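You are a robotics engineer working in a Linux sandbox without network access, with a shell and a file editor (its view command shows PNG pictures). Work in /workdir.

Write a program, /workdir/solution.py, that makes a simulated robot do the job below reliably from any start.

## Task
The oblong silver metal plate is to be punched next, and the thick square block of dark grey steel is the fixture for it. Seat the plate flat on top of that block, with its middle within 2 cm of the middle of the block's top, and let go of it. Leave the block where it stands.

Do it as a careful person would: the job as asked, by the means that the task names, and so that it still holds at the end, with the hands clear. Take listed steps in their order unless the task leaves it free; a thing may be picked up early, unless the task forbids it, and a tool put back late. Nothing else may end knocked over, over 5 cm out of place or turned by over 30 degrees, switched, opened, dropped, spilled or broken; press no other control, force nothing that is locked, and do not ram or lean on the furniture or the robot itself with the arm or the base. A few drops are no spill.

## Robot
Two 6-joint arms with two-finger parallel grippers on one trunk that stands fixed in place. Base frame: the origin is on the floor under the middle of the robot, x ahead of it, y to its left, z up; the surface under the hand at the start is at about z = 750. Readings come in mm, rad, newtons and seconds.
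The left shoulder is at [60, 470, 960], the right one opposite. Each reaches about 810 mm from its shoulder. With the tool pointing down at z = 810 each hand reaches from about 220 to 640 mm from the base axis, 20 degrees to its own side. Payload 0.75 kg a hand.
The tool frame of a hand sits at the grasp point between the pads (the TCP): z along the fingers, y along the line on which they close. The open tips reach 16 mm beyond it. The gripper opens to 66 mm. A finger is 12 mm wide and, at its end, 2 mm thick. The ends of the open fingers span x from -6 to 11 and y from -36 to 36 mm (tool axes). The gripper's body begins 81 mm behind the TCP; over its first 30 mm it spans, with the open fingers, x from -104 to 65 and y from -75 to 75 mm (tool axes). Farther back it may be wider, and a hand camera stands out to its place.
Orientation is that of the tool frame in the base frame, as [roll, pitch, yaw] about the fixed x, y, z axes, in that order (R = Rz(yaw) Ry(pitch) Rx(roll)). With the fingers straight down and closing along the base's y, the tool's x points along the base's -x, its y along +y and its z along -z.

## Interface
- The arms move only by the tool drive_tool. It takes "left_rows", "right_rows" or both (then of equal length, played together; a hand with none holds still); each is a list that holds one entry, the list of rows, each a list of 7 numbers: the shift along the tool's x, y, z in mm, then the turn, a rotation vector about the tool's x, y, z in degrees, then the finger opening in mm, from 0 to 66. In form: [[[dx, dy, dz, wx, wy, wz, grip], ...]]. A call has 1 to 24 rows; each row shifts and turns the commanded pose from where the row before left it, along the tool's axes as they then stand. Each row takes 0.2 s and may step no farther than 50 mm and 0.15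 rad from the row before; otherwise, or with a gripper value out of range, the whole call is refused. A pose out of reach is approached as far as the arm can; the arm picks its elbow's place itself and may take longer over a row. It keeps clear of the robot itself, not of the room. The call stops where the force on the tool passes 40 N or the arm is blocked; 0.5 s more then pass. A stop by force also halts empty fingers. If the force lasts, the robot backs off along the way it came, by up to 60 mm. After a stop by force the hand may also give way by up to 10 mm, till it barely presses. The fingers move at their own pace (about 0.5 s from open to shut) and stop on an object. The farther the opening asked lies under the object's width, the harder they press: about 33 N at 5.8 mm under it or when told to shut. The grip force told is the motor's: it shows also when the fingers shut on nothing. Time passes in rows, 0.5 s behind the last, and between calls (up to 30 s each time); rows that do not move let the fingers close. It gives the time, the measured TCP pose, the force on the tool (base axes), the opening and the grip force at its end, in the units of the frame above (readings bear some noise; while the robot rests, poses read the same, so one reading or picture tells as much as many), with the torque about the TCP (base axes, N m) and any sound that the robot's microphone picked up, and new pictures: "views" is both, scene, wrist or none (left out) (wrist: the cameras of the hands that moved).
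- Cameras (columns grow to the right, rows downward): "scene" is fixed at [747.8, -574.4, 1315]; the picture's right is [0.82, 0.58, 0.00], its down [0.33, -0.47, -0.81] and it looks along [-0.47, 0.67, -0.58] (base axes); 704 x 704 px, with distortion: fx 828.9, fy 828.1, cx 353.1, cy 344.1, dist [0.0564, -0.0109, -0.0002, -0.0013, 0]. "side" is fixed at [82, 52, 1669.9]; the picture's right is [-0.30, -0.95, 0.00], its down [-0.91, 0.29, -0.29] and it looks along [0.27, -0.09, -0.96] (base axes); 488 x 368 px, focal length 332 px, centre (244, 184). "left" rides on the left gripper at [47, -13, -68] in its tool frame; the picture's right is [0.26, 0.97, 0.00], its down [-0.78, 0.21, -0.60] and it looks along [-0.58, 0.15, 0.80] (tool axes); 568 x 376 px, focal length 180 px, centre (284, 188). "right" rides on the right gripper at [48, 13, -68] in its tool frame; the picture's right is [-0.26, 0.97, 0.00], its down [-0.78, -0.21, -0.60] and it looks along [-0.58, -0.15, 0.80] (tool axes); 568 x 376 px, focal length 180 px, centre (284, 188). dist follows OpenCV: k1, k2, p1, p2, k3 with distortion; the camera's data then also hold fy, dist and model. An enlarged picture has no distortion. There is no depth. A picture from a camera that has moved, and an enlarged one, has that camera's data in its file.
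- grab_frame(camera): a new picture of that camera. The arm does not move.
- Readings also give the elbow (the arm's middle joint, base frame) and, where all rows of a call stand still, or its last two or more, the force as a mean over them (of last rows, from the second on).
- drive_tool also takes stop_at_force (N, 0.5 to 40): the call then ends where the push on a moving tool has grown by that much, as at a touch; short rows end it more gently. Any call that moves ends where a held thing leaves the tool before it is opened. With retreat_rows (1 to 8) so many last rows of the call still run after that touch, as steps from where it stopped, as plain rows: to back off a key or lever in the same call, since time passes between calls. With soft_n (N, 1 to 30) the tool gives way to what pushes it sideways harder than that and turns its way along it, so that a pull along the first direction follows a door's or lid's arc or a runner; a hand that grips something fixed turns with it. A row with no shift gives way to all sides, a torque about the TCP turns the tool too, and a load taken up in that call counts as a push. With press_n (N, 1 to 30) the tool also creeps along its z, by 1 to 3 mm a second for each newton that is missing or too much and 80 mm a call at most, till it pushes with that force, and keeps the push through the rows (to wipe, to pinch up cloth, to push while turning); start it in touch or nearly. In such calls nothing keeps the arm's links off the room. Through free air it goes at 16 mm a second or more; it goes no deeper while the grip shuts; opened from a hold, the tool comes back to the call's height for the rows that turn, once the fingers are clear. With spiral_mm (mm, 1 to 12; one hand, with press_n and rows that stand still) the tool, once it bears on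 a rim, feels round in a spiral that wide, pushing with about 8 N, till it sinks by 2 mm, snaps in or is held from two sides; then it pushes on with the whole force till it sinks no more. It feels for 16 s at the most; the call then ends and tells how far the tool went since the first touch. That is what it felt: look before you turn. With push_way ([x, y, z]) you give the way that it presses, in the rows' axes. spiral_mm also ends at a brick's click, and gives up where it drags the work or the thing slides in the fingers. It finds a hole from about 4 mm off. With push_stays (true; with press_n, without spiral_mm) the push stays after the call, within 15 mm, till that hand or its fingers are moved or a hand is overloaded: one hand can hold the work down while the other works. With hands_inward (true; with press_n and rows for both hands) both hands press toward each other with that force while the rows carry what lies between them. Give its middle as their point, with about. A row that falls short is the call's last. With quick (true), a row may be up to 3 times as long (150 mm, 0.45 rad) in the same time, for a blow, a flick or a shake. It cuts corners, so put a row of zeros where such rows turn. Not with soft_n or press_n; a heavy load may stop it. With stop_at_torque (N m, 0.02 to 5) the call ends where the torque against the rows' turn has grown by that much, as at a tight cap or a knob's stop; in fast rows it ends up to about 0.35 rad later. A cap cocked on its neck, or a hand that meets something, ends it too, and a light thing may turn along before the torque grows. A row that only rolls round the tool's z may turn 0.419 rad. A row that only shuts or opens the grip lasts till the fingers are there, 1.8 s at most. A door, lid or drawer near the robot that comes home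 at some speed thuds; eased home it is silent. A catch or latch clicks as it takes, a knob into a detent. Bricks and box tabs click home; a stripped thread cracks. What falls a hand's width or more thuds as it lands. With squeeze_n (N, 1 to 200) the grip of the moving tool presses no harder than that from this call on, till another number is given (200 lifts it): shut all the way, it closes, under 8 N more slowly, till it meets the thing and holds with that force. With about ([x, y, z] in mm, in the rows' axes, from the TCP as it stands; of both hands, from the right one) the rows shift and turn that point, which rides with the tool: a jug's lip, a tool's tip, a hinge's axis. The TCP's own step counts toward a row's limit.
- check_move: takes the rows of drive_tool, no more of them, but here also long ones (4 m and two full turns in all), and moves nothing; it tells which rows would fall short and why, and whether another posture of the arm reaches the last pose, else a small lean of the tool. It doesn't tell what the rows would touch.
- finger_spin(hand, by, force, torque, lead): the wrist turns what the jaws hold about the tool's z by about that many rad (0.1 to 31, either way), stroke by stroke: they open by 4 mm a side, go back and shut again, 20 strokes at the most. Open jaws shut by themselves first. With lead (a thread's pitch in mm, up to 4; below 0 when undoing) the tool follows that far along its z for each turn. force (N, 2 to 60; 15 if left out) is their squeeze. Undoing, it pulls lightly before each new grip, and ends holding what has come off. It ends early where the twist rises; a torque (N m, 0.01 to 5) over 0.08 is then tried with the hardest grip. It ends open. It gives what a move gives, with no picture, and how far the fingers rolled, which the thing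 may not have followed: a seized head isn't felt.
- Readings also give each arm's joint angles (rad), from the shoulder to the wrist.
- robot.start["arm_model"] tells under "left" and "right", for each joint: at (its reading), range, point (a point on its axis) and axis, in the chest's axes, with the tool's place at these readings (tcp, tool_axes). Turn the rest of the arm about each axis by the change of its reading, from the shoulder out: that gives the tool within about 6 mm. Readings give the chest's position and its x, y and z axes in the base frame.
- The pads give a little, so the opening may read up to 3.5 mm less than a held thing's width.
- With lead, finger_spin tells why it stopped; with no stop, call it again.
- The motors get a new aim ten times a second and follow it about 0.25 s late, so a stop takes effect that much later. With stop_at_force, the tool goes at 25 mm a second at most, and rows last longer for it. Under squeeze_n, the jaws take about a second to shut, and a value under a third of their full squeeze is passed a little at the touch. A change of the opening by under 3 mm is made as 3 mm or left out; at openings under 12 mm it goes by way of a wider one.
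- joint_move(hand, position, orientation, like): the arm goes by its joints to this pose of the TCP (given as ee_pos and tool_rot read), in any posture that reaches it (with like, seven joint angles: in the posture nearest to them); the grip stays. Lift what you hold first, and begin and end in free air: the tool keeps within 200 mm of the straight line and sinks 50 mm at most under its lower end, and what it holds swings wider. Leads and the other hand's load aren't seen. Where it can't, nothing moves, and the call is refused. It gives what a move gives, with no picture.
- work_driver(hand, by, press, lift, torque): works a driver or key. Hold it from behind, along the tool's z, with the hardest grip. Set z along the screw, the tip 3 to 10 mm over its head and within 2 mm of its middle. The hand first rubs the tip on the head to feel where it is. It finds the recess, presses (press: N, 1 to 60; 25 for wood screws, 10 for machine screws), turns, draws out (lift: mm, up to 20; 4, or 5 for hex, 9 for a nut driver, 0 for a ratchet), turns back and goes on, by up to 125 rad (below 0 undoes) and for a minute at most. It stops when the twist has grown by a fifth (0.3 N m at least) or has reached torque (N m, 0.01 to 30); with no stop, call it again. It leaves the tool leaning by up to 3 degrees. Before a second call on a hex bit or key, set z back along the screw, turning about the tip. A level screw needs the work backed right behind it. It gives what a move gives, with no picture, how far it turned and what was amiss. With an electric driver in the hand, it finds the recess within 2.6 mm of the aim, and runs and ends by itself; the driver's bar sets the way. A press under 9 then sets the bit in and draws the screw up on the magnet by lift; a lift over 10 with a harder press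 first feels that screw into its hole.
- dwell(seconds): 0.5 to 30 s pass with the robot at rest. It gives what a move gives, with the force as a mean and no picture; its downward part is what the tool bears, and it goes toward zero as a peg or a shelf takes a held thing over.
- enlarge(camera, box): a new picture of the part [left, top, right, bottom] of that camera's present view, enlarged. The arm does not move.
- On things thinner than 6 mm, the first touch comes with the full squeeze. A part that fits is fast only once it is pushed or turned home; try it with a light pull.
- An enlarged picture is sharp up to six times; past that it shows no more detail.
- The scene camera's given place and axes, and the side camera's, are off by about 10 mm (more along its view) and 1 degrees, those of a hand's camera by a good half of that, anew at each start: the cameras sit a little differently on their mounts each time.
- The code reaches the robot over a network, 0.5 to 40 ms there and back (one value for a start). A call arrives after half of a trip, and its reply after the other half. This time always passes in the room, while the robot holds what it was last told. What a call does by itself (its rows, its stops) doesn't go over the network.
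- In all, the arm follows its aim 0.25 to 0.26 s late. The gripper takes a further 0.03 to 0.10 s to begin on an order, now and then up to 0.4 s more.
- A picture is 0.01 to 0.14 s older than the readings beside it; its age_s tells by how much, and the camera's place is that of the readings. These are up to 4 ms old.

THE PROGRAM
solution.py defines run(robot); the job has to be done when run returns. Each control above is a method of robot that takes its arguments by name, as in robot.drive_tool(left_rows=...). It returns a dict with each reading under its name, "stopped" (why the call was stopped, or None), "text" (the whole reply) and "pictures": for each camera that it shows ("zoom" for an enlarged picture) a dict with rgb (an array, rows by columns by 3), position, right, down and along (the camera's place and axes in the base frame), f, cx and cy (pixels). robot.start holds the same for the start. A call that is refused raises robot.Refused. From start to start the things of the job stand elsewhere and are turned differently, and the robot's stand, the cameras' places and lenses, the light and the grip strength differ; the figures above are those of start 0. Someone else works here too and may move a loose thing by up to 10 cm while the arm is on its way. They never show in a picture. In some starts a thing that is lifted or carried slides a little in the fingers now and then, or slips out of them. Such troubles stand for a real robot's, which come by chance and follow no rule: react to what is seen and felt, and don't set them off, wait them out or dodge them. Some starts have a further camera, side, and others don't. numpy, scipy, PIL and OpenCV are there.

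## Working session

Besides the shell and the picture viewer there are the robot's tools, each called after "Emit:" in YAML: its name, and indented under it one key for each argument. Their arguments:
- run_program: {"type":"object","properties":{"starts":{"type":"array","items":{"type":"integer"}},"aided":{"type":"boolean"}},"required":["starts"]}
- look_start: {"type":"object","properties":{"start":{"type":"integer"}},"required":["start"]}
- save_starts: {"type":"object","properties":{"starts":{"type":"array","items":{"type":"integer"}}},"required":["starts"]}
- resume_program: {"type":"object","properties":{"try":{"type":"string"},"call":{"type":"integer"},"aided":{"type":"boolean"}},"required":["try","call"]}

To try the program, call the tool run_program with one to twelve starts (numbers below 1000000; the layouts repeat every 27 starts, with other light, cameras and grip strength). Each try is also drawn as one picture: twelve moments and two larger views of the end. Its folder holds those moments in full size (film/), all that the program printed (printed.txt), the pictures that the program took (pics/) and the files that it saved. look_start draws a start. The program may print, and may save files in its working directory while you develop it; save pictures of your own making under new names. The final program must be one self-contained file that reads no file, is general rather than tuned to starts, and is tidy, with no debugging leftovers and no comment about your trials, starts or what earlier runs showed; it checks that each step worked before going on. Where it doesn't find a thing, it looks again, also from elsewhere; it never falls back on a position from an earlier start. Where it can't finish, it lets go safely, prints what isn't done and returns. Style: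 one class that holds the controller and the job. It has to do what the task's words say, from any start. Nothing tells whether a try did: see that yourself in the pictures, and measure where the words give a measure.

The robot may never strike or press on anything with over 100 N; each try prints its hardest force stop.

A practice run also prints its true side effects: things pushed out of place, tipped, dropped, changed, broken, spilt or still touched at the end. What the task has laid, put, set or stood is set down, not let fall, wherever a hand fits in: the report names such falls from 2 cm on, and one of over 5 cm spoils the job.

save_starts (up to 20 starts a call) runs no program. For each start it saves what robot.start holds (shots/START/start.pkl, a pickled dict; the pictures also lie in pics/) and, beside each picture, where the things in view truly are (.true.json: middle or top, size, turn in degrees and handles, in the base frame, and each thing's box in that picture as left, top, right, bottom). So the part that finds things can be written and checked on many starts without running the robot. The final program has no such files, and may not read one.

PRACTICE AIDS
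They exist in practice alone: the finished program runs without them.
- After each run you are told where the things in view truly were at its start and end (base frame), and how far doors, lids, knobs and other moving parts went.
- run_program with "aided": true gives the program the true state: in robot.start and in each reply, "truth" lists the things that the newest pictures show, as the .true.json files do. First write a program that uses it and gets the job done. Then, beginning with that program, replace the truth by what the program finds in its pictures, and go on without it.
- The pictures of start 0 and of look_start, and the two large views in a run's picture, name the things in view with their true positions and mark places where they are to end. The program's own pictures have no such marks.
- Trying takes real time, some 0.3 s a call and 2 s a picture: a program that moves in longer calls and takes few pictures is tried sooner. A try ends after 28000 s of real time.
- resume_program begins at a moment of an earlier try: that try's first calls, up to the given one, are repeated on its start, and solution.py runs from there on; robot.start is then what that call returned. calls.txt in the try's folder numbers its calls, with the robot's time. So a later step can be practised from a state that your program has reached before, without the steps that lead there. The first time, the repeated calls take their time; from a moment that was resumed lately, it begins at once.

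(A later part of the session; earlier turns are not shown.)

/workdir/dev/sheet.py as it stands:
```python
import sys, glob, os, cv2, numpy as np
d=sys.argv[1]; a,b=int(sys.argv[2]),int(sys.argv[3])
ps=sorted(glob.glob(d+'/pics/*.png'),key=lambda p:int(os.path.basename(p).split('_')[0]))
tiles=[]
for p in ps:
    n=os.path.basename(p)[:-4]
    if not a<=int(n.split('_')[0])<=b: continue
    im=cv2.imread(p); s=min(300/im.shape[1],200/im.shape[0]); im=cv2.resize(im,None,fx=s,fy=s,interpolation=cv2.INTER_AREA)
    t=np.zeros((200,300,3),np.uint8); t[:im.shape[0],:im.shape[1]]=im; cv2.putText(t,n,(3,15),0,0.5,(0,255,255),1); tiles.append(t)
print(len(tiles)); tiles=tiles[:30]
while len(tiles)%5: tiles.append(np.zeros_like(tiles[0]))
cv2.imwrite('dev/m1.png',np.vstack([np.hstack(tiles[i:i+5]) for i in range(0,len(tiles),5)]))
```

Emit:
run_program:
  starts: [100,102,104,106,110,112,114,118,120,122]
  aided: true

```text
start 100: the program ran to its end; ended at 149 s after 147 calls; force stops 0; side effects: none; picture: runs/055_start100/film.png
truly, at the start (base frame, mm): oblong blank backup plate middle [583.0, -98.0, 753.0], turned 143.0 degrees; punching block seat top [305.0, 111.0, 767.0], turned -28.0 degrees; spray bottle middle [210.0, -825.0, 885.0], turned -90.0 degrees; laminated guide board middle [507.0, 280.0, 752.0], turned 180.0 degrees; steel punching block middle [305.0, 111.0, 760.0], turned -118.0 degrees; sponge middle [340.0, -825.0, 766.0]; rubber stamp middle [460.0, -680.0, 790.0], turned -90.0 degrees; ink pad middle [463.0, -815.0, 759.0], turned -90.0 degrees; grey node computer middle [637.0, 292.0, 772.0], turned 178.0 degrees; red display wedge middle [444.0, -35.0, 759.0], turned 180.0 degrees; chip card reader middle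 [500.0, -566.0, 771.0], turned 180.0 degrees; ink pad lid middle [537.0, -815.0, 753.0], turned to 180.0 degrees (shut 0.0, open 180.0); cased miner fan middle [661.0, 44.0, 784.0], turned to 0.0 degrees (shut 0.0, open 360.0); cased miner middle [640.0, 38.0, 772.0], turned -165.0 degrees; black computer lid middle [718.0, 180.0, 774.0], turned -180.0 degrees; black mini computer middle [718.0, 180.0, 762.0], turned -180.0 degrees
truly, at the end (base frame, mm): oblong blank backup plate middle [305.0, 112.0, 770.0], turned 152.0 degrees; punching block seat top [305.0, 112.0, 767.0], turned -28.0 degrees; white charging plug middle [511.0, -485.0, 754.0], turned 90.0 degrees; chip card reader middle [500.0, -566.0, 771.0], turned 180.0 degrees; centre punch tip middle [473.0, 545.0, 758.0], slid to -0.0 (shut 0.0, open 12.0); automatic centre punch middle [533.0, 545.0, 758.0], turned 180.0 degrees; rubber stamp middle [460.0, -680.0, 790.0], turned -90.0 degrees; round power plug middle [509.0, -285.0, 755.0], turned 90.0 degrees; white charging lead middle [622.0, -440.0, 753.0]; laminated guide board middle [507.0, 280.0, 752.0], turned 180.0 degrees; teal chip card middle [620.0, -580.0, 753.0], turned 180.0 degrees; blue card tray middle [620.0, -580.0, 756.0], turned 180.0 degrees; round power lead middle [622.0, -331.0, 753.0]; spare washer middle [609.0, 584.0, 754.0], turned -95.0 degrees; grey plate tray middle [640.0, 485.0, 757.0], turned 180.0 degrees; spare washer middle [609.0, 616.0, 754.0], turned -146.0 degrees
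truly, parts that move: ink pad lid turns from 0 (shut) to 180 (open) degrees: 180 at the start, 180 to 180 on the way, 180 at the end; cased miner fan turns from 0 (shut) to 360 (open) degrees: 0 at the start, 0 to 0 on the way, 0 at the end; centre punch tip slides from 0 (shut) to 12 (open) mm: -0 at the start, -0 to -0 on the way, -0 at the end; wallet on key slides from 0 (shut) to 1 (open) mm: -0 at the start, -0 to -0 on the way, -0 at the end; wallet ok key slides from 0 (shut) to 1 (open) mm: -0 at the start, -0 to -0 on the way, -0 at the end; wallet f key slides from 0 (shut) to 1 (open) mm: -0 at the start, -0 to -0 on the way, -0 at the end; wallet down key slides from 0 (shut) to 1 (open) mm: -0 at the start, -0 to -0 on the way, -0 at the end; wallet delete key slides from 0 (shut) to 1 (open) mm: -0 at the start, -0 to -0 on the way, -0 at the end
Setback: the arm was stopped: stopped in row 10 (right hand): the held thing left the tool; the commanded pose is now the measured one.
Setback: the plate is not seen where it was.
The plate is seated in the block.
calls 147 time 148.8

start 102: the program ran to its end; ended at 183 s after 197 calls; force stops 0; side effects: none; picture: runs/055_start102/film.png
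truly, at the start (base frame, mm): oblong blank backup plate middle [633.0, -148.0, 753.0], turned 143.0 degrees; punching block seat top [384.0, 79.0, 767.0], turned -66.0 degrees; steel punching block middle [384.0, 79.0, 760.0], turned -156.0 degrees; laminated guide board middle [557.0, 230.0, 752.0], turned 180.0 degrees; red display wedge middle [494.0, -85.0, 759.0], turned 180.0 degrees; black touchscreen wallet middle [566.0, -237.0, 756.0], turned -169.0 degrees; orange opening pick middle [577.0, -204.0, 751.0], turned 176.0 degrees; round power plug middle [559.0, -335.0, 755.0], turned 90.0 degrees; clear usb dongle middle [608.0, -177.0, 755.0], turned 68.0 degrees; grey node computer middle [687.0, 242.0, 772.0], turned 178.0 degrees; handwritten note card middle [645.0, -229.0, 751.0], turned -176.0 degrees; cased miner middle [690.0, -12.0, 772.0], turned -165.0 degrees; cased miner fan middle [711.0, -6.0, 784.0], turned to 0.0 degrees (shut 0.0, open 360.0); signer select button middle [709.0, -139.0, 769.0], slid to -0.0 (shut 0.0, open 0.0); black computer lid middle [768.0, 130.0, 774.0], turned -180.0 degrees; wallet on key middle [719.0, -229.0, 766.0], slid to -0.0 (shut 0.0, open 1.0)
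truly, at the end (base frame, mm): oblong blank backup plate middle [385.0, 77.0, 770.0], turned 24.0 degrees; punching block seat top [385.0, 77.0, 767.0], turned -66.0 degrees; white charging plug middle [561.0, -535.0, 754.0], turned 90.0 degrees; chip card reader middle [550.0, -616.0, 771.0], turned 180.0 degrees; microfibre cloth middle [366.0, 669.0, 753.0], its own corners [[195.0, 833.0, 753.0], [204.0, 509.0, 754.0], [527.0, 512.0, 754.0], [518.0, 835.0, 755.0]], 100% lying open; round power plug middle [559.0, -335.0, 755.0], turned 90.0 degrees; rubber stamp middle [510.0, -730.0, 790.0], turned -90.0 degrees; laminated guide board middle [557.0, 230.0, 752.0], turned 180.0 degrees; white charging lead middle [672.0, -490.0, 753.0]; black touchscreen wallet middle [566.0, -237.0, 756.0], turned -169.0 degrees; round power lead middle [672.0, -381.0, 753.0]; teal chip card middle [670.0, -630.0, 753.0], turned 180.0 degrees; blue card tray middle [670.0, -630.0, 756.0], turned 180.0 degrees; orange opening pick middle [577.0, -204.0, 751.0], turned 176.0 degrees; grey node computer middle [687.0, 242.0, 772.0], turned 178.0 degrees; handwritten note card middle [645.0, -229.0, 751.0], turned -176.0 degrees
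truly, parts that move: cased miner fan turns from 0 (shut) to 360 (open) degrees: 0 at the start, 0 to 0 on the way, 0 at the end; signer select button slides from 0 (shut) to 0 (open) mm: -0 at the start, -0 to -0 on the way, -0 at the end; wallet on key slides from 0 (shut) to 1 (open) mm: -0 at the start, -0 to -0 on the way, -0 at the end; wallet ok key slides from 0 (shut) to 1 (open) mm: -0 at the start, -0 to -0 on the way, -0 at the end; touchscreen wallet side button slides from 0 (shut) to 0 (open) mm: -0 at the start, -0 to -0 on the way, -0 at the end; wallet f key slides from 0 (shut) to 1 (open) mm: -0 at the start, -0 to -0 on the way, -0 at the end; wallet down key slides from 0 (shut) to 1 (open) mm: -0 at the start, -0 to -0 on the way, -0 at the end; wallet delete key slides from 0 (shut) to 1 (open) mm: -0 at the start, -0 to -0 on the way, -0 at the end
DROP r 35 lands [-52.2  25.4   3. ] tilt 31
Setback: dropped.
Setback: the plate is not seen where it was.
The plate is seated in the block.
calls 197 time 183.4

start 104: the program ran to its end; ended at 393 s after 803 calls; force stops 0; side effects: none; picture: runs/055_start104/film.png
truly, at the start (base frame, mm): oblong blank backup plate middle [633.0, -148.0, 753.0], turned 143.0 degrees; punching block seat top [316.0, -6.0, 767.0], turned 84.0 degrees; steel punching block middle [316.0, -6.0, 760.0], turned -6.0 degrees; round power plug middle [559.0, -335.0, 755.0], turned 90.0 degrees; black touchscreen wallet middle [566.0, -237.0, 756.0], turned -169.0 degrees; laminated guide board middle [557.0, 230.0, 752.0], turned 180.0 degrees; orange opening pick middle [577.0, -204.0, 751.0], turned 176.0 degrees; clear usb dongle middle [608.0, -177.0, 755.0], turned 68.0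 degrees; red display wedge middle [494.0, -85.0, 759.0], turned 180.0 degrees; handwritten note card middle [645.0, -229.0, 751.0], turned -176.0 degrees; round power lead middle [672.0, -381.0, 753.0]; grey node computer middle [687.0, 242.0, 772.0], turned 178.0 degrees; clear keypad wallet middle [734.0, -258.0, 759.0], turned -178.0 degrees; signer select button middle [709.0, -139.0, 769.0], slid to -0.0 (shut 0.0, open 0.0); white charging lead middle [672.0, -490.0, 753.0]; cased miner middle [690.0, -12.0, 772.0], turned -165.0 degrees
truly, at the end (base frame, mm): oblong blank backup plate middle [366.0, -45.0, 762.0], turned 84.0 degrees; punching block seat top [316.0, -6.0, 767.0], turned 84.0 degrees; centre punch tip middle [523.0, 495.0, 758.0], slid to -0.0 (shut 0.0, open 12.0); white charging plug middle [561.0, -535.0, 754.0], turned 90.0 degrees; automatic centre punch middle [583.0, 495.0, 758.0], turned 180.0 degrees; chip card reader middle [550.0, -616.0, 771.0], turned 180.0 degrees; microfibre cloth middle [366.0, 669.0, 753.0], its own corners [[195.0, 833.0, 753.0], [204.0, 509.0, 754.0], [527.0, 512.0, 754.0], [518.0, 835.0, 755.0]], 100% lying open; round power plug middle [559.0, -335.0, 755.0], turned 90.0 degrees; rubber stamp middle [510.0, -730.0, 790.0], turned -90.0 degrees; white charging lead middle [672.0, -490.0, 753.0]; spare washer middle [659.0, 534.0, 754.0], turned -95.0 degrees; spare washer middle [659.0, 566.0, 754.0], turned -146.0 degrees; round power lead middle [672.0, -381.0, 753.0]; black touchscreen wallet middle [566.0, -237.0, 756.0], turned -169.0 degrees; laminated guide board middle [557.0, 230.0, 752.0], turned 180.0 degrees; grey plate tray middle [690.0, 435.0, 757.0], turned 180.0 degrees
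truly, parts that move: signer select button slides from 0 (shut) to 0 (open) mm: -0 at the start, -0 to -0 on the way, -0 at the end; cased miner fan turns from 0 (shut) to 360 (open) degrees: 0 at the start, 0 to 0 on the way, 0 at the end; wallet on key slides from 0 (shut) to 1 (open) mm: -0 at the start, -0 to -0 on the way, -0 at the end; wallet ok key slides from 0 (shut) to 1 (open) mm: -0 at the start, -0 to -0 on the way, -0 at the end; wallet down key slides from 0 (shut) to 1 (open) mm: -0 at the start, -0 to -0 on the way, -0 at the end; wallet f key slides from 0 (shut) to 1 (open) mm: -0 at the start, -0 to -0 on the way, -0 at the end; wallet delete key slides from 0 (shut) to 1 (open) mm: -0 at the start, -0 to -0 on the way, -0 at the end; wallet up key slides from 0 (shut) to 1 (open) mm: -0 at the start, -0 to -0 on the way, -0 at the end
DROP r 56 lands [ 53.8 -33.6   2. ] tilt 30
Setback: dropped.
Setback: the plate is not seen where it was.
Setback: the plate is nowhere to be seen.
Setback: the plate is nowhere to be seen.
Setback: the plate is nowhere to be seen.
Setback: the plate is nowhere to be seen.
Setback: the plate is nowhere to be seen.
Setback: the plate is nowhere to be seen.
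Setback: the plate is nowhere to be seen.
Setback: the plate is nowhere to be seen.
Not done: the plate is not seated flat in the block.
calls 803 time 393.2

start 106: the program ran to its end; ended at 138 s after 143 calls; force stops 1, the hardest at 40 N; side effects: none; picture: runs/055_start106/film.png
truly, at the start (base frame, mm): oblong blank backup plate middle [583.0, -148.0, 753.0], turned 143.0 degrees; punching block seat top [399.0, 68.0, 767.0], turned -93.0 degrees; steel punching block middle [399.0, 68.0, 760.0], turned 177.0 degrees; red display wedge middle [444.0, -85.0, 759.0], turned 180.0 degrees; black touchscreen wallet middle [516.0, -237.0, 756.0], turned -169.0 degrees; orange opening pick middle [527.0, -204.0, 751.0], turned 176.0 degrees; clear usb dongle middle [558.0, -177.0, 755.0], turned 68.0 degrees; round power plug middle [509.0, -335.0, 755.0], turned 90.0 degrees; laminated guide board middle [507.0, 230.0, 752.0], turned 180.0 degrees; handwritten note card middle [595.0, -229.0, 751.0], turned -176.0 degrees; cased miner reset button middle [606.0, -50.0, 778.0], slid to -0.0 (shut 0.0, open 1.0); cased miner page button middle [623.0, -45.0, 778.0], slid to -0.0 (shut 0.0, open 1.0); signer select button middle [659.0, -139.0, 769.0], slid to -0.0 (shut 0.0, open 0.0); plain washer middle [678.0, -188.0, 752.0], turned 180.0 degrees; blue signer board middle [682.0, -139.0, 759.0], turned 179.0 degrees; grey node computer middle [637.0, 242.0, 772.0], turned 178.0 degrees
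truly, at the end (base frame, mm): oblong blank backup plate middle [400.0, 67.0, 770.0], turned 178.0 degrees; punching block seat top [401.0, 67.0, 767.0], turned -92.0 degrees; white charging plug middle [511.0, -535.0, 754.0], turned 90.0 degrees; chip card reader middle [500.0, -616.0, 771.0], turned 180.0 degrees; round power plug middle [509.0, -335.0, 755.0], turned 90.0 degrees; grey plate tray middle [640.0, 435.0, 757.0], turned 180.0 degrees; white charging lead middle [622.0, -490.0, 753.0]; rubber stamp middle [460.0, -730.0, 790.0], turned -90.0 degrees; round power lead middle [622.0, -381.0, 753.0]; laminated guide board middle [507.0, 230.0, 752.0], turned 180.0 degrees; black touchscreen wallet middle [516.0, -237.0, 756.0], turned -169.0 degrees; teal chip card middle [620.0, -630.0, 753.0], turned 180.0 degrees; blue card tray middle [620.0, -630.0, 756.0], turned 180.0 degrees; orange opening pick middle [527.0, -204.0, 751.0], turned 176.0 degrees; grey node computer middle [637.0, 242.0, 772.0], turned 178.0 degrees; bench dust brush middle [735.0, 500.0, 766.0], turned -90.0 degrees
truly, parts that move: cased miner reset button slides from 0 (shut) to 1 (open) mm: -0 at the start, -0 to -0 on the way, -0 at the end; cased miner page button slides from 0 (shut) to 1 (open) mm: -0 at the start, -0 to -0 on the way, -0 at the end; signer select button slides from 0 (shut) to 0 (open) mm: -0 at the start, -0 to -0 on the way, -0 at the end; cased miner fan turns from 0 (shut) to 360 (open) degrees: 0 at the start, 0 to 0 on the way, 0 at the end; wallet on key slides from 0 (shut) to 1 (open) mm: -0 at the start, -0 to -0 on the way, -0 at the end; wallet ok key slides from 0 (shut) to 1 (open) mm: -0 at the start, -0 to -0 on the way, -0 at the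 end; wallet down key slides from 0 (shut) to 1 (open) mm: -0 at the start, -0 to -0 on the way, -0 at the end; wallet f key slides from 0 (shut) to 1 (open) mm: -0 at the start, -0 to -0 on the way, -0 at the end
DROP r 25 lands [-25.9  15.7  12. ] tilt 0
Setback: dropped.
Setback: the arm was stopped: stopped in row 1 (left hand): the force on the tool passed its limit at 40 N (the readings are from after the stop); the commanded pose is now the measured one.
The plate is seated in the block.
calls 143 time 137.5

start 110: the program ran to its end; ended at 209 s after 213 calls; force stops 0; side effects: none; picture: runs/055_start110/film.png
truly, at the start (base frame, mm): oblong blank backup plate middle [583.0, -48.0, 753.0], turned 143.0 degrees; punching block seat top [321.0, 43.0, 767.0], turned -33.0 degrees; steel punching block middle [321.0, 43.0, 760.0], turned -123.0 degrees; red display wedge middle [444.0, 15.0, 759.0], turned -180.0 degrees; black touchscreen wallet middle [516.0, -137.0, 756.0], turned -169.0 degrees; round power plug middle [510.0, -235.0, 755.0], turned 90.0 degrees; orange opening pick middle [527.0, -104.0, 751.0], turned 176.0 degrees; clear usb dongle middle [558.0, -77.0, 755.0], turned 69.0 degrees; laminated guide board middle [507.0, 330.0, 752.0], turned 180.0 degrees; handwritten note card middle [595.0, -129.0, 751.0], turned -176.0 degrees; cased miner middle [640.0, 88.0, 772.0], turned -165.0 degrees; cased miner fan middle [661.0, 95.0, 784.0], turned to 0.0 degrees (shut 0.0, open 360.0); round power lead middle [622.0, -281.0, 753.0]; grey node computer middle [637.0, 343.0, 772.0], turned 178.0 degrees; signer select button middle [659.0, -38.0, 769.0], slid to -0.0 (shut 0.0, open 0.0); clear keypad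 wallet middle [684.0, -158.0, 759.0], turned -178.0 degrees
truly, at the end (base frame, mm): oblong blank backup plate middle [323.0, 40.0, 770.0], turned 146.0 degrees; punching block seat top [323.0, 41.0, 767.0], turned -34.0 degrees; chip card reader middle [500.0, -516.0, 771.0], turned -180.0 degrees; white charging plug middle [511.0, -435.0, 754.0], turned 90.0 degrees; rubber stamp middle [460.0, -630.0, 790.0], turned -90.0 degrees; laminated guide board middle [507.0, 330.0, 752.0], turned 180.0 degrees; automatic centre punch middle [533.0, 595.0, 758.0], turned 180.0 degrees; teal chip card middle [620.0, -530.0, 753.0], turned 180.0 degrees; blue card tray middle [620.0, -530.0, 756.0], turned -180.0 degrees; white charging lead middle [622.0, -389.0, 753.0]; grey plate tray middle [640.0, 535.0, 757.0], turned 180.0 degrees; grey node computer middle [637.0, 343.0, 772.0], turned 178.0 degrees; round power plug middle [510.0, -235.0, 755.0], turned 90.0 degrees; voucher card middle [615.0, -660.0, 751.0], turned -180.0 degrees; sponge middle [340.0, -775.0, 766.0]; ink pad middle [463.0, -765.0, 759.0], turned -90.0 degrees
truly, parts that move: cased miner fan turns from 0 (shut) to 360 (open) degrees: 0 at the start, 0 to 0 on the way, 0 at the end; signer select button slides from 0 (shut) to 0 (open) mm: -0 at the start, -0 to -0 on the way, -0 at the end; centre punch tip slides from 0 (shut) to 12 (open) mm: -0 at the start, -0 to -0 on the way, -0 at the end; touchscreen wallet side button slides from 0 (shut) to 0 (open) mm: -0 at the start, -0 to -0 on the way, -0 at the end; wallet down key slides from 0 (shut) to 1 (open) mm: -0 at the start, -0 to -0 on the way, -0 at the end; wallet on key slides from 0 (shut) to 1 (open) mm: -0 at the start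, -0 to -0 on the way, -0 at the end; wallet ok key slides from 0 (shut) to 1 (open) mm: -0 at the start, -0 to -0 on the way, -0 at the end; wallet f key slides from 0 (shut) to 1 (open) mm: -0 at the start, -0 to -0 on the way, -0 at the end
DROP r 70 lands [-60.6  38.2  -8. ] tilt 0
Setback: dropped.
Setback: the arm was stopped: stopped in row 7 (left hand): the held thing left the tool; the commanded pose is now the measured one.
The plate is seated in the block.
calls 213 time 208.7

start 112: the program ran to its end; ended at 158 s after 156 calls; force stops 0; side effects: none; picture: runs/055_start112/film.png
truly, at the start (base frame, mm): oblong blank backup plate middle [583.0, -98.0, 753.0], turned 143.0 degrees; punching block seat top [268.0, 124.0, 767.0], turned 4.0 degrees; steel punching block middle [268.0, 124.0, 760.0], turned -86.0 degrees; black touchscreen wallet middle [516.0, -187.0, 756.0], turned -169.0 degrees; red display wedge middle [444.0, -35.0, 759.0], turned 180.0 degrees; orange opening pick middle [527.0, -154.0, 751.0], turned 176.0 degrees; round power plug middle [509.0, -285.0, 755.0], turned 90.0 degrees; clear usb dongle middle [558.0, -127.0, 755.0], turned 68.0 degrees; handwritten note card middle [595.0, -179.0, 751.0], turned -176.0 degrees; laminated guide board middle [507.0, 280.0, 752.0], turned 180.0 degrees; wallet on key middle [669.0, -179.0, 766.0], slid to -0.0 (shut 0.0, open 1.0); wallet ok key middle [670.0, -189.0, 766.0], slid to -0.0 (shut 0.0, open 1.0); wallet down key middle [670.0, -200.0, 766.0], slid to -0.0 (shut 0.0, open 1.0); round power lead middle [622.0, -331.0, 753.0]; wallet f key middle [680.0, -178.0, 766.0], slid to -0.0 (shut 0.0, open 1.0); wallet delete key middle [680.0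, -189.0, 766.0], slid to -0.0 (shut 0.0, open 1.0)
truly, at the end (base frame, mm): oblong blank backup plate middle [269.0, 123.0, 770.0], turned -176.0 degrees; punching block seat top [268.0, 123.0, 767.0], turned 4.0 degrees; white charging plug middle [511.0, -485.0, 754.0], turned 90.0 degrees; chip card reader middle [500.0, -566.0, 771.0], turned 180.0 degrees; automatic centre punch middle [533.0, 545.0, 758.0], turned 180.0 degrees; rubber stamp middle [460.0, -680.0, 790.0], turned -90.0 degrees; round power plug middle [509.0, -285.0, 755.0], turned 90.0 degrees; laminated guide board middle [507.0, 280.0, 752.0], turned 180.0 degrees; white charging lead middle [622.0, -440.0, 753.0]; spare washer middle [609.0, 584.0, 754.0], turned -95.0 degrees; grey plate tray middle [640.0, 485.0, 757.0], turned 180.0 degrees; teal chip card middle [620.0, -580.0, 753.0], turned 180.0 degrees; blue card tray middle [620.0, -580.0, 756.0], turned 180.0 degrees; spare washer middle [609.0, 616.0, 754.0], turned -146.0 degrees; spare washer middle [640.0, 584.0, 754.0], turned -112.0 degrees; microfibre cloth middle [316.0, 719.0, 753.0], its own corners [[145.0, 883.0, 753.0], [154.0, 559.0, 754.0], [477.0, 562.0, 754.0], [468.0, 885.0, 755.0]], 100% lying open
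truly, parts that move: wallet on key slides from 0 (shut) to 1 (open) mm: -0 at the start, -0 to -0 on the way, -0 at the end; wallet ok key slides from 0 (shut) to 1 (open) mm: -0 at the start, -0 to -0 on the way, -0 at the end; wallet down key slides from 0 (shut) to 1 (open) mm: -0 at the start, -0 to -0 on the way, -0 at the end; wallet f key slides from 0 (shut) to 1 (open) mm: -0 at the start, -0 to -0 on the way, -0 at the end; wallet delete key slides from 0 (shut) to 1 (open) mm: -0 at the start, -0 to -0 on the way, -0 at the end; wallet up key slides from 0 (shut) to 1 (open) mm: -0 at the start, -0 to -0 on the way, -0 at the end; wallet e key slides from 0 (shut) to 1 (open) mm: -0 at the start, -0 to -0 on the way, -0 at the end; wallet zero key slides from 0 (shut) to 1 (open) mm: -0 at the start, -0 to -0 on the way, -0 at the end
DROP r 68 lands [26.9 69.3 -8. ] tilt 0
Setback: dropped.
The plate is seated in the block.
calls 156 time 157.5

start 114: the program ran to its end; ended at 128 s after 133 calls; force stops 0; side effects: none; picture: runs/055_start114/film.png
truly, at the start (base frame, mm): oblong blank backup plate middle [583.0, -98.0, 753.0], turned 143.0 degrees; punching block seat top [290.0, 101.0, 767.0], turned 174.0 degrees; touchscreen wallet side button middle [481.0, -157.0, 757.0], slid to -0.0 (shut 0.0, open 0.0); red display wedge middle [444.0, -35.0, 759.0], turned -180.0 degrees; black touchscreen wallet middle [516.0, -187.0, 756.0], turned -169.0 degrees; steel punching block middle [290.0, 101.0, 760.0], turned 84.0 degrees; orange opening pick middle [527.0, -154.0, 751.0], turned 176.0 degrees; clear usb dongle middle [558.0, -127.0, 755.0], turned 69.0 degrees; round power plug middle [510.0, -285.0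, 755.0], turned 90.0 degrees; laminated guide board middle [507.0, 280.0, 752.0], turned 180.0 degrees; handwritten note card middle [595.0, -179.0, 751.0], turned -176.0 degrees; wallet on key middle [669.0, -178.0, 766.0], slid to -0.0 (shut 0.0, open 1.0); cased miner middle [640.0, 38.0, 772.0], turned -165.0 degrees; wallet ok key middle [670.0, -189.0, 766.0], slid to -0.0 (shut 0.0, open 1.0); cased miner fan middle [661.0, 45.0, 784.0], turned to 0.0 degrees (shut 0.0, open 360.0); wallet down key middle [670.0, -199.0, 766.0], slid to -0.0 (shut 0.0, open 1.0)
truly, at the end (base frame, mm): oblong blank backup plate middle [293.0, 96.0, 770.0], turned 173.0 degrees; punching block seat top [292.0, 97.0, 767.0], turned 173.0 degrees; centre punch tip middle [473.0, 545.0, 758.0], slid to -0.0 (shut 0.0, open 12.0); white charging plug middle [511.0, -485.0, 754.0], turned 90.0 degrees; chip card reader middle [500.0, -566.0, 771.0], turned -180.0 degrees; automatic centre punch middle [533.0, 545.0, 758.0], turned 180.0 degrees; rubber stamp middle [460.0, -680.0, 790.0], turned -90.0 degrees; laminated guide board middle [507.0, 280.0, 752.0], turned 180.0 degrees; round power plug middle [510.0, -285.0, 755.0], turned 90.0 degrees; white charging lead middle [622.0, -439.0, 753.0]; spare washer middle [609.0, 584.0, 754.0], turned -95.0 degrees; grey plate tray middle [640.0, 485.0, 757.0], turned 180.0 degrees; teal chip card middle [620.0, -580.0, 753.0], turned 180.0 degrees; blue card tray middle [620.0, -580.0, 756.0], turned -180.0 degrees; spare washer middle [609.0, 616.0, 754.0], turned -146.0 degrees; microfibre cloth middle [316.0, 719.0, 753.0], its own corners [[145.0, 883.0, 753.0], [154.0, 559.0, 754.0], [477.0, 562.0, 754.0], [468.0, 885.0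, 755.0]], 100% lying open
truly, parts that move: touchscreen wallet side button slides from 0 (shut) to 0 (open) mm: -0 at the start, -0 to -0 on the way, -0 at the end; wallet on key slides from 0 (shut) to 1 (open) mm: -0 at the start, -0 to -0 on the way, -0 at the end; wallet ok key slides from 0 (shut) to 1 (open) mm: -0 at the start, -0 to -0 on the way, -0 at the end; cased miner fan turns from 0 (shut) to 360 (open) degrees: 0 at the start, 0 to 0 on the way, 0 at the end; wallet down key slides from 0 (shut) to 1 (open) mm: -0 at the start, -0 to -0 on the way, -0 at the end; signer select button slides from 0 (shut) to 0 (open) mm: -0 at the start, -0 to -0 on the way, -0 at the end; cased miner reset button slides from 0 (shut) to 1 (open) mm: -0 at the start, -0 to -0 on the way, -0 at the end; cased miner page button slides from 0 (shut) to 1 (open) mm: -0 at the start, -0 to -0 on the way, -0 at the end
DROP r 16 lands [  0.6 -15.   12. ] tilt 0
Setback: dropped.
The plate is seated in the block.
calls 133 time 128.3

start 118: the program ran to its end; ended at 199 s after 220 calls; force stops 0; side effects: none; picture: runs/055_start118/film.png
truly, at the start (base frame, mm): oblong blank backup plate middle [633.0, -148.0, 753.0], turned 143.0 degrees; punching block seat top [357.0, -11.0, 767.0], turned 163.0 degrees; steel punching block middle [357.0, -11.0, 760.0], turned 73.0 degrees; black touchscreen wallet middle [566.0, -237.0, 756.0], turned -169.0 degrees; red display wedge middle [494.0, -85.0, 759.0], turned -180.0 degrees; orange opening pick middle [577.0, -204.0, 751.0], turned 176.0 degrees; round power plug middle [560.0, -335.0, 755.0], turned 90.0 degrees; clear usb dongle middle [608.0, -177.0, 755.0], turned 69.0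 degrees; handwritten note card middle [645.0, -229.0, 751.0], turned -176.0 degrees; laminated guide board middle [557.0, 230.0, 752.0], turned 180.0 degrees; signer select button middle [709.0, -138.0, 769.0], slid to -0.0 (shut 0.0, open 0.0); round power lead middle [672.0, -381.0, 753.0]; clear keypad wallet middle [734.0, -258.0, 759.0], turned -178.0 degrees; plain washer middle [728.0, -187.0, 752.0], turned 180.0 degrees; blue signer board middle [732.0, -139.0, 759.0], turned 179.0 degrees; cased miner middle [690.0, -12.0, 772.0], turned -165.0 degrees
truly, at the end (base frame, mm): oblong blank backup plate middle [358.0, -10.0, 770.0], turned 163.0 degrees; punching block seat top [357.0, -10.0, 767.0], turned 163.0 degrees; white charging plug middle [561.0, -535.0, 754.0], turned 90.0 degrees; automatic centre punch middle [583.0, 495.0, 758.0], turned 180.0 degrees; chip card reader middle [550.0, -616.0, 771.0], turned -180.0 degrees; round power plug middle [560.0, -335.0, 755.0], turned 90.0 degrees; microfibre cloth middle [366.0, 669.0, 753.0], its own corners [[195.0, 833.0, 753.0], [204.0, 509.0, 754.0], [527.0, 512.0, 754.0], [518.0, 835.0, 755.0]], 100% lying open; rubber stamp middle [510.0, -730.0, 790.0], turned -90.0 degrees; white charging lead middle [672.0, -489.0, 753.0]; spare washer middle [659.0, 534.0, 754.0], turned -95.0 degrees; black touchscreen wallet middle [566.0, -237.0, 756.0], turned -169.0 degrees; round power lead middle [672.0, -381.0, 753.0]; laminated guide board middle [557.0, 230.0, 752.0], turned 180.0 degrees; grey plate tray middle [690.0, 435.0, 757.0], turned 180.0 degrees; spare washer middle [690.0, 534.0, 754.0], turned -112.0 degrees; yellow washer tray middle [690.0, 550.0, 757.0], turned -180.0 degrees
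truly, parts that move: signer select button slides from 0 (shut) to 0 (open) mm: -0 at the start, -0 to -0 on the way, -0 at the end; cased miner fan turns from 0 (shut) to 360 (open) degrees: 0 at the start, 0 to 0 on the way, 0 at the end; wallet on key slides from 0 (shut) to 1 (open) mm: -0 at the start, -0 to -0 on the way, -0 at the end; wallet ok key slides from 0 (shut) to 1 (open) mm: -0 at the start, -0 to -0 on the way, -0 at the end; wallet down key slides from 0 (shut) to 1 (open) mm: -0 at the start, -0 to -0 on the way, -0 at the end; wallet f key slides from 0 (shut) to 1 (open) mm: -0 at the start, -0 to -0 on the way, -0 at the end; wallet delete key slides from 0 (shut) to 1 (open) mm: -0 at the start, -0 to -0 on the way, -0 at the end; wallet up key slides from 0 (shut) to 1 (open) mm: -0 at the start, -0 to -0 on the way, -0 at the end
Setback: the plate is not seen where it was.
Setback: the arm was stopped: stopped in row 1 (right hand): the held thing left the tool; the commanded pose is now the measured one.
DROP r 64 lands [-43.6 -59.3  -8. ] tilt 0
Setback: dropped.
The plate is seated in the block.
calls 220 time 199.1

start 120: the program ran to its end; ended at 270 s after 275 calls; force stops 0; side effects: none; picture: runs/055_start120/film.png
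truly, at the start (base frame, mm): oblong blank backup plate middle [583.0, -198.0, 753.0], turned 143.0 degrees; punching block seat top [294.0, 79.0, 767.0], turned 60.0 degrees; red display wedge middle [444.0, -135.0, 759.0], turned 180.0 degrees; steel punching block middle [294.0, 79.0, 760.0], turned -30.0 degrees; black touchscreen wallet middle [516.0, -287.0, 756.0], turned -169.0 degrees; orange opening pick middle [527.0, -254.0, 751.0], turned 176.0 degrees; clear usb dongle middle [558.0, -227.0, 755.0], turned 68.0 degrees; round power plug middle [509.0, -385.0, 755.0], turned 90.0 degrees; laminated guide board middle [507.0, 180.0, 752.0], turned 180.0 degrees; handwritten note card middle [595.0, -279.0, 751.0], turned -176.0 degrees; signer select button middle [659.0, -189.0, 769.0], slid to -0.0 (shut 0.0, open 0.0); cased miner middle [640.0, -62.0, 772.0], turned -165.0 degrees; blue signer board middle [682.0, -189.0, 759.0], turned 179.0 degrees; plain washer middle [678.0, -238.0, 752.0], turned 180.0 degrees; cased miner fan middle [661.0, -56.0, 784.0], turned to 0.0 degrees (shut 0.0, open 360.0); grey node computer middle [637.0, 192.0, 772.0], turned 178.0 degrees
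truly, at the end (base frame, mm): oblong blank backup plate middle [295.0, 77.0, 770.0], turned 149.0 degrees; punching block seat top [294.0, 77.0, 767.0], turned 59.0 degrees; automatic centre punch middle [533.0, 445.0, 758.0], turned 180.0 degrees; microfibre cloth middle [316.0, 619.0, 753.0], its own corners [[145.0, 783.0, 753.0], [154.0, 459.0, 754.0], [477.0, 462.0, 754.0], [468.0, 785.0, 755.0]], 100% lying open; round power plug middle [509.0, -385.0, 755.0], turned 90.0 degrees; white charging plug middle [511.0, -585.0, 754.0], turned 90.0 degrees; spare washer middle [609.0, 484.0, 754.0], turned -95.0 degrees; spare washer middle [609.0, 516.0, 754.0], turned -146.0 degrees; chip card reader middle [500.0, -666.0, 771.0], turned 180.0 degrees; spare washer middle [640.0, 484.0, 754.0], turned -112.0 degrees; yellow washer tray middle [640.0, 500.0, 757.0], turned 180.0 degrees; black touchscreen wallet middle [516.0, -287.0, 756.0], turned -169.0 degrees; spare washer middle [640.0, 516.0, 754.0], turned -163.0 degrees; round power lead middle [622.0, -431.0, 753.0]; grey plate tray middle [640.0, 385.0, 757.0], turned 180.0 degrees; white charging lead middle [622.0, -540.0, 753.0]
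truly, parts that move: signer select button slides from 0 (shut) to 0 (open) mm: -0 at the start, -0 to -0 on the way, -0 at the end; cased miner fan turns from 0 (shut) to 360 (open) degrees: 0 at the start, 0 to 0 on the way, 0 at the end; wallet on key slides from 0 (shut) to 1 (open) mm: -0 at the start, -0 to -0 on the way, -0 at the end; wallet ok key slides from 0 (shut) to 1 (open) mm: -0 at the start, -0 to -0 on the way, -0 at the end; wallet f key slides from 0 (shut) to 1 (open) mm: -0 at the start, -0 to -0 on the way, -0 at the end; wallet down key slides from 0 (shut) to 1 (open) mm: -0 at the start, -0 to -0 on the way, -0 at the end; wallet delete key slides from 0 (shut) to 1 (open) mm: -0 at the start, -0 to -0 on the way, -0 at the end; wallet e key slides from 0 (shut) to 1 (open) mm: -0 at the start, -0 to -0 on the way, -0 at the end
DROP r 55 lands [200.9  56.   -7. ] tilt 0
Setback: dropped.
Setback: the block is not seen where it was.
Setback: the plate is not seen where it was.
The plate is seated in the block.
calls 275 time 269.9

start 122: the program ran to its end; ended at 214 s after 244 calls; force stops 0; side effects: none; picture: runs/055_start122/film.png
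truly, at the start (base frame, mm): oblong blank backup plate middle [633.0, -148.0, 753.0], turned 143.0 degrees; punching block seat top [273.0, -3.0, 767.0], turned -43.0 degrees; steel punching block middle [273.0, -3.0, 760.0], turned -133.0 degrees; red display wedge middle [494.0, -85.0, 759.0], turned -180.0 degrees; black touchscreen wallet middle [566.0, -237.0, 756.0], turned -169.0 degrees; round power plug middle [560.0, -335.0, 755.0], turned 90.0 degrees; orange opening pick middle [577.0, -204.0, 751.0], turned 176.0 degrees; clear usb dongle middle [608.0, -177.0, 755.0], turned 69.0 degrees; laminated guide board middle [557.0, 230.0, 752.0], turned 180.0 degrees; handwritten note card middle [645.0, -229.0, 751.0], turned -176.0 degrees; cased miner middle [690.0, -12.0, 772.0], turned -165.0 degrees; round power lead middle [672.0, -381.0, 753.0]; cased miner fan middle [711.0, -5.0, 784.0], turned to 0.0 degrees (shut 0.0, open 360.0); wallet on key middle [719.0, -228.0, 766.0], slid to -0.0 (shut 0.0, open 1.0); wallet ok key middle [720.0, -239.0, 766.0], slid to -0.0 (shut 0.0, open 1.0); signer select button middle [709.0, -138.0, 769.0], slid to -0.0 (shut 0.0, open 0.0)
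truly, at the end (base frame, mm): oblong blank backup plate middle [268.0, -7.0, 770.0], turned -134.0 degrees; punching block seat top [268.0, -7.0, 767.0], turned -44.0 degrees; centre punch tip middle [523.0, 495.0, 758.0], slid to -0.0 (shut 0.0, open 12.0); automatic centre punch middle [583.0, 495.0, 758.0], turned 180.0 degrees; white charging plug middle [561.0, -535.0, 754.0], turned 90.0 degrees; microfibre cloth middle [366.0, 669.0, 753.0], its own corners [[195.0, 833.0, 753.0], [204.0, 509.0, 754.0], [527.0, 512.0, 754.0], [518.0, 835.0, 755.0]], 100% lying open; chip card reader middle [550.0, -616.0, 771.0], turned -180.0 degrees; round power plug middle [560.0, -335.0, 755.0], turned 90.0 degrees; rubber stamp middle [510.0, -730.0, 790.0], turned -90.0 degrees; black touchscreen wallet middle [566.0, -237.0, 756.0], turned -169.0 degrees; laminated guide board middle [557.0, 230.0, 752.0], turned 180.0 degrees; white charging lead middle [672.0, -489.0, 753.0]; grey plate tray middle [690.0, 435.0, 757.0], turned 180.0 degrees; round power lead middle [672.0, -381.0, 753.0]; yellow washer tray middle [690.0, 550.0, 757.0], turned -180.0 degrees; orange opening pick middle [577.0, -204.0, 751.0], turned 176.0 degrees
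truly, parts that move: cased miner fan turns from 0 (shut) to 360 (open) degrees: 0 at the start, 0 to 0 on the way, 0 at the end; wallet on key slides from 0 (shut) to 1 (open) mm: -0 at the start, -0 to -0 on the way, -0 at the end; wallet ok key slides from 0 (shut) to 1 (open) mm: -0 at the start, -0 to -0 on the way, -0 at the end; signer select button slides from 0 (shut) to 0 (open) mm: -0 at the start, -0 to -0 on the way, -0 at the end; centre punch tip slides from 0 (shut) to 12 (open) mm: -0 at the start, -0 to -0 on the way, -0 at the end; wallet f key slides from 0 (shut) to 1 (open) mm: -0 at the start, -0 to -0 on the way, -0 at the end; wallet down key slides from 0 (shut) to 1 (open) mm: -0 at the start, -0 to -0 on the way, -0 at the end; wallet delete key slides from 0 (shut) to 1 (open) mm: -0 at the start, -0 to -0 on the way, -0 at the end
DROP r 18 lands [-0.3 51.7  3. ] tilt 31
Setback: dropped.
Setback: the plate is not seen where it was.
Setback: the plate is not seen where it was.
The plate is seated in the block.
calls 244 time 214.4
```

```bash
cd /workdir; for s in 106 120 122; do echo "=== $s"; sed -n '/DROP/,$p' runs/055_start$s/trace.txt | grep -v "^    free\|fingers\|  move" | cut -c1-170 | awk '/== lower/{exit} {print}' | head -42; done; python3 dev/sheet.py runs/055_start104 40 100
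```

```text
=== 106
DROP r 25 lands [-25.9  15.7  12. ] tilt 0
Setback: dropped.
[39 48s] == inspect plate left
  see#42 left plate P [426.8  49.  781.5] [-179.4    1.5    1. ] TRUE [424.0, 51.0, 772.0] 178.0 0 B [399.0, 68.0] 177.0
[42 53s] == inspect block left
  see#45 left block P [427.7  50.1 782.4] [-179.4    1.5    1. ] TRUE [424.0, 51.0, 772.0] 178.0 0 B [399.0, 68.0] 177.0
  see#46 left block B [401.2  66.5 777.1] [ 0.3 -1.7 -1.4] rel [ 26.6 -16.6   3.9] [0.3 0.2 0.4] TRUE [424.0, 51.0, 772.0] 178.0 0 B [399.0, 68.0] 177.0
[46 54s] == pick left
  grip 56.0 56.1 0.1
  see#49 left plate P [426.4  50.1 781. ] [-179.3    1.3    1. ] TRUE [424.0, 51.0, 772.0] 178.0 0 B [399.0, 68.0] 177.0
  see#51 left plate P [424.2  51.3 781. ] [-179.3    1.3    1. ] TRUE [424.0, 51.0, 772.0] 178.0 0 B [399.0, 68.0] 177.0
  see#53 left plate P [422.4  51.7 781.2] [-179.3    1.3    1. ] TRUE [424.0, 51.0, 772.0] 178.0 0 B [399.0, 68.0] 177.0
  creep 5 False left [-0.9 -0.4 -1.9] [-0.2  0.1  0.1] F [-1.2, 1.3, 5.4]
  creep 11 True left [-0.9 -0.9 -2.7] [ 0.3  0.  -0. ] F [-1.9, 4.7, 9.6]
  grip 0 39.6 28.0
  see#72 left plate P [426.1  45.4 814.1] [-178.8    3.1    3.3] tip [-2.1 -0.2 -5.8] TRUE [429.0, 43.0, 805.0] 178.0 3 B [401.0, 67.0] 178.0
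[72 76s] == carry left
  see#74 left block B [399.5  66.6 776.8] [-89.   -1.4   0.9] rel [-11.4   1.5  30.9] [-0.5  6.3  0.6] tip [-2.  -0.2 -5.9] TRUE [403.0, 79.0, 798.0] 178.0 6 B [401.0, 67
=== 120
DROP r 55 lands [200.9  56.   -7. ] tilt 0
Setback: dropped.
[37 40s] == inspect plate right
  see#40 right plate P [504.5  40.  751.4] [121.7   1.9  -0.9] TRUE [496.0, 27.0, 753.0] 121.0 0 B [294.0, 79.0] -30.0
[40 43s] == draw_clear right
  grip 0 0.0 21.4
  creep 9 True left [ -1.   -1.1 -11.6] [-0.4  0.1 -0.1] F [-7.1, -6.6, 10.9]
  creep 28 True left [ 0.3  0.6 -3.2] [ 3.3 -2.6  0.2] F [-11.3, -5.6, 14.3]
  grip 8.0 8.0 0.1
[86 81s] == inspect plate right
  see#89 right plate P [529.1   9.7 751.9] [121.6   1.9  -0.7] TRUE [521.0, -3.0, 753.0] 121.0 0 B [294.0, 79.0] -30.0
[89 84s] == pick right
  grip 56.0 55.9 0.0
  see#92 right plate P [528.9  10.1 751.1] [121.8   1.9  -0.6] TRUE [521.0, -3.0, 753.0] 121.0 0 B [294.0, 79.0] -30.0
  see#94 right plate P [526.8  10.8 750.7] [121.7   2.   -0.5] TRUE [521.0, -3.0, 753.0] 121.0 0 B [294.0, 79.0] -30.0
  see#96 right plate P [526.   11.2 751. ] [121.7   2.   -0.5] TRUE [521.0, -3.0, 753.0] 121.0 0 B [294.0, 79.0] -30.0
  creep 8 False left [-0.7  1.4  2.3] [-0.1  0.4  0.1] F [5.9, 5.2, 2.9]
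  creep 6 True left [-0.2 -0.1 -5.8] [-0.1  0.2 -0. ] F [-11.8, -15.4, 9.5]
  grip 0 39.5 28.1
  see#113 right plate P [530.2  18.7 783.6] [121.6   0.9  -3.3] tip [-3.3  0.5 -2.8] TRUE [526.0, 3.0, 785.0] 121.0 3 B [294.0, 79.0] -30.0
[113 104s] == carry right
[113 104s] == set_aside right
  creep 24 True left [ -0.9   0.6 -13.4] [-0.3  0.2 -0.3] F [-3.8, -3.2, 8.9]
  grip 47.0 47.5 0.0
  grip 56.0 56.6 0.1
[148 144s] == inspect block left
  see#151 left block NONE at [432.1 -76.5 770. ] TRUE [370.0, -36.0, 752.0] 179.0 0 B [294.0, 79.0] -30.0
  see#152 left block NONE at [679.8 192.7 770. ] TRUE [370.0, -36.0, 752.0] 179.0 0 B [294.0, 79.0] -30.0
  see#153 left block NONE at [472.8  45.7 770. ] TRUE [370.0, -36.0, 752.0] 179.0 0 B [294.0, 79.0] -30.0
  see#154 left block NONE at [348.3 -71.3 770. ] TRUE [370.0, -36.0, 752.0] 179.0 0 B [294.0, 79.0] -30.0
  see#155 left block NONE at [660.3 197.2 770. ] TRUE [370.0, -36.0, 752.0] 179.0 0 B [294.0, 79.0] -30.0
  see#156 left block NONE at [529.8 -77.3 770. ] TRUE [370.0, -36.0, 752.0] 179.0 0 B [294.0, 79.0] -30.0
  see#157 left block NONE at [501.3  96.7 770. ] TRUE [370.0, -36.0, 752.0] 179.0 0 B [294.0, 79.0] -30.0
Setback: the block is not seen where it was.
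[157 148s] == locate block left
  see#159 scene block B [312.2  70.9 764.7] [59.6  0.1 -0.4] TRUE [370.0, -36.0, 752.0] 179.0 0 B [294.0, 79.0] -30.0
[161 157s] == inspect block right
  see#165 right block B [298.4  89.6 760.5] [60.6 -0.7 -2.1] TRUE [370.0, -36.0, 752.0] 179.0 0 B [294.0, 79.0] -30.0
[165 163s] == inspect plate right
  see#168 right plate P [368.5 -30.5 742.2] [179.5   1.7   2.2] TRUE [370.0, -36.0, 752.0] 179.0 0 B [294.0, 79.0] -30.0
[168 167s] == pick right
  grip 56.0 56.0 0.0
=== 122
DROP r 18 lands [-0.3 51.7  3. ] tilt 31
Setback: dropped.
[45 47s] == inspect plate right
  see#48 right plate NONE at [475.4 -31.1 755. ] TRUE [312.0, -40.0, 762.0] -133.0 30 B [273.0, -3.0] -133.0
  see#49 right plate NONE at [330.4 -37.1 755. ] TRUE [312.0, -40.0, 762.0] -133.0 30 B [273.0, -3.0] -133.0
  see#50 right plate NONE at [319.8   6.8 755. ] TRUE [312.0, -40.0, 762.0] -133.0 30 B [273.0, -3.0] -133.0
  see#51 right plate NONE at [291.   -9.7 755. ] TRUE [312.0, -40.0, 762.0] -133.0 30 B [273.0, -3.0] -133.0
  see#52 right plate NONE at [316.7 160.3 755. ] TRUE [312.0, -40.0, 762.0] -133.0 30 B [273.0, -3.0] -133.0
  see#53 right plate NONE at [325.1 127.1 755. ] TRUE [312.0, -40.0, 762.0] -133.0 30 B [273.0, -3.0] -133.0
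  see#54 right plate NONE at [296.2 -17.  770. ] TRUE [312.0, -40.0, 762.0] -133.0 30 B [273.0, -3.0] -133.0
Setback: the plate is not seen where it was.
[54 52s] == locate plate right
  see#56 scene plate NONE at [ 549.9 -172.7  755. ] TRUE [312.0, -40.0, 762.0] -133.0 30 B [273.0, -3.0] -133.0
  see#57 scene plate P [297.9 -41.4 772.5] [-132.7    0.4  -29.8] TRUE [312.0, -40.0, 762.0] -133.0 30 B [273.0, -3.0] -133.0
[57 52s] == inspect plate right
  see#60 right plate NONE at [474.8 -51.3 755. ] TRUE [312.0, -40.0, 762.0] -133.0 30 B [273.0, -3.0] -133.0
  see#61 right plate NONE at [330.8 -34.  755. ] TRUE [312.0, -40.0, 762.0] -133.0 30 B [273.0, -3.0] -133.0
  see#62 right plate NONE at [308.2 137.7 755. ] TRUE [312.0, -40.0, 762.0] -133.0 30 B [273.0, -3.0] -133.0
  see#63 right plate NONE at [191.4  17.1 755. ] TRUE [312.0, -40.0, 762.0] -133.0 30 B [273.0, -3.0] -133.0
  see#64 right plate NONE at [189.6 -16.2 755. ] TRUE [312.0, -40.0, 762.0] -133.0 30 B [273.0, -3.0] -133.0
  see#65 right plate NONE at [316.6 106.6 755. ] TRUE [312.0, -40.0, 762.0] -133.0 30 B [273.0, -3.0] -133.0
  see#66 right plate NONE at [297.9 -41.4 770. ] TRUE [312.0, -40.0, 762.0] -133.0 30 B [273.0, -3.0] -133.0
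Setback: the plate is not seen where it was.
[66 56s] == locate plate right
  see#68 scene plate NONE at [ 549.9 -172.7  755. ] TRUE [312.0, -40.0, 762.0] -133.0 30 B [273.0, -3.0] -133.0
  see#69 scene plate P [298.3 -41.7 773. ] [-132.7    0.3  -29.8] TRUE [312.0, -40.0, 762.0] -133.0 30 B [273.0, -3.0] -133.0
[69 56s] == inspect plate right
  see#72 right plate P [306.2 -25.3 758.4] [-134.7   -0.6  -29.5] TRUE [312.0, -40.0, 762.0] -133.0 30 B [273.0, -3.0] -133.0
[72 63s] == inspect block right
  see#75 right block B [266.4  12.9 765. ] [45.2  0.3  0.7] TRUE [312.0, -40.0, 762.0] -133.0 30 B [273.0, -3.0] -133.0
[75 64s] == draw_clear right
  grip 0 0.0 22.4
  creep 13 True left [-0.6  1.3 -2.8] [-0.2  0.5  0. ] F [-3.8, -5.6, 11.8]
  creep 24 True left [-0.5  0.3 -4.6] [ 0.5 -0.4  0.1] F [5.0, 13.6, 12.4]
  grip 8.0 8.1 0.2
[120 102s] == inspect plate right
  see#123 right plate NONE at [170.8 -63.8 755. ] TRUE [341.0, -65.0, 752.0] -133.0 0 B [273.0, -3.0] -133.0
  see#124 right plate P [333.9 -50.3 747.9] [-134.9   -0.3   -0.6] TRUE [341.0, -65.0, 752.0] -133.0 0 B [273.0, -3.0] -133.0
[124 104s] == inspect block right
  see#127 right block B [288.7   2.1 764. ] [45.3 -0.5  0.2] rel [  1.7 -93.3 -16. ] [-0.2  0.2  0.1] TRUE [341.0, -65.0, 752.0] -133.0 0 B [273.0, -3.0] -133.0
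[127 109s] == pick right
  grip 56.0 55.6 0.0
47
```

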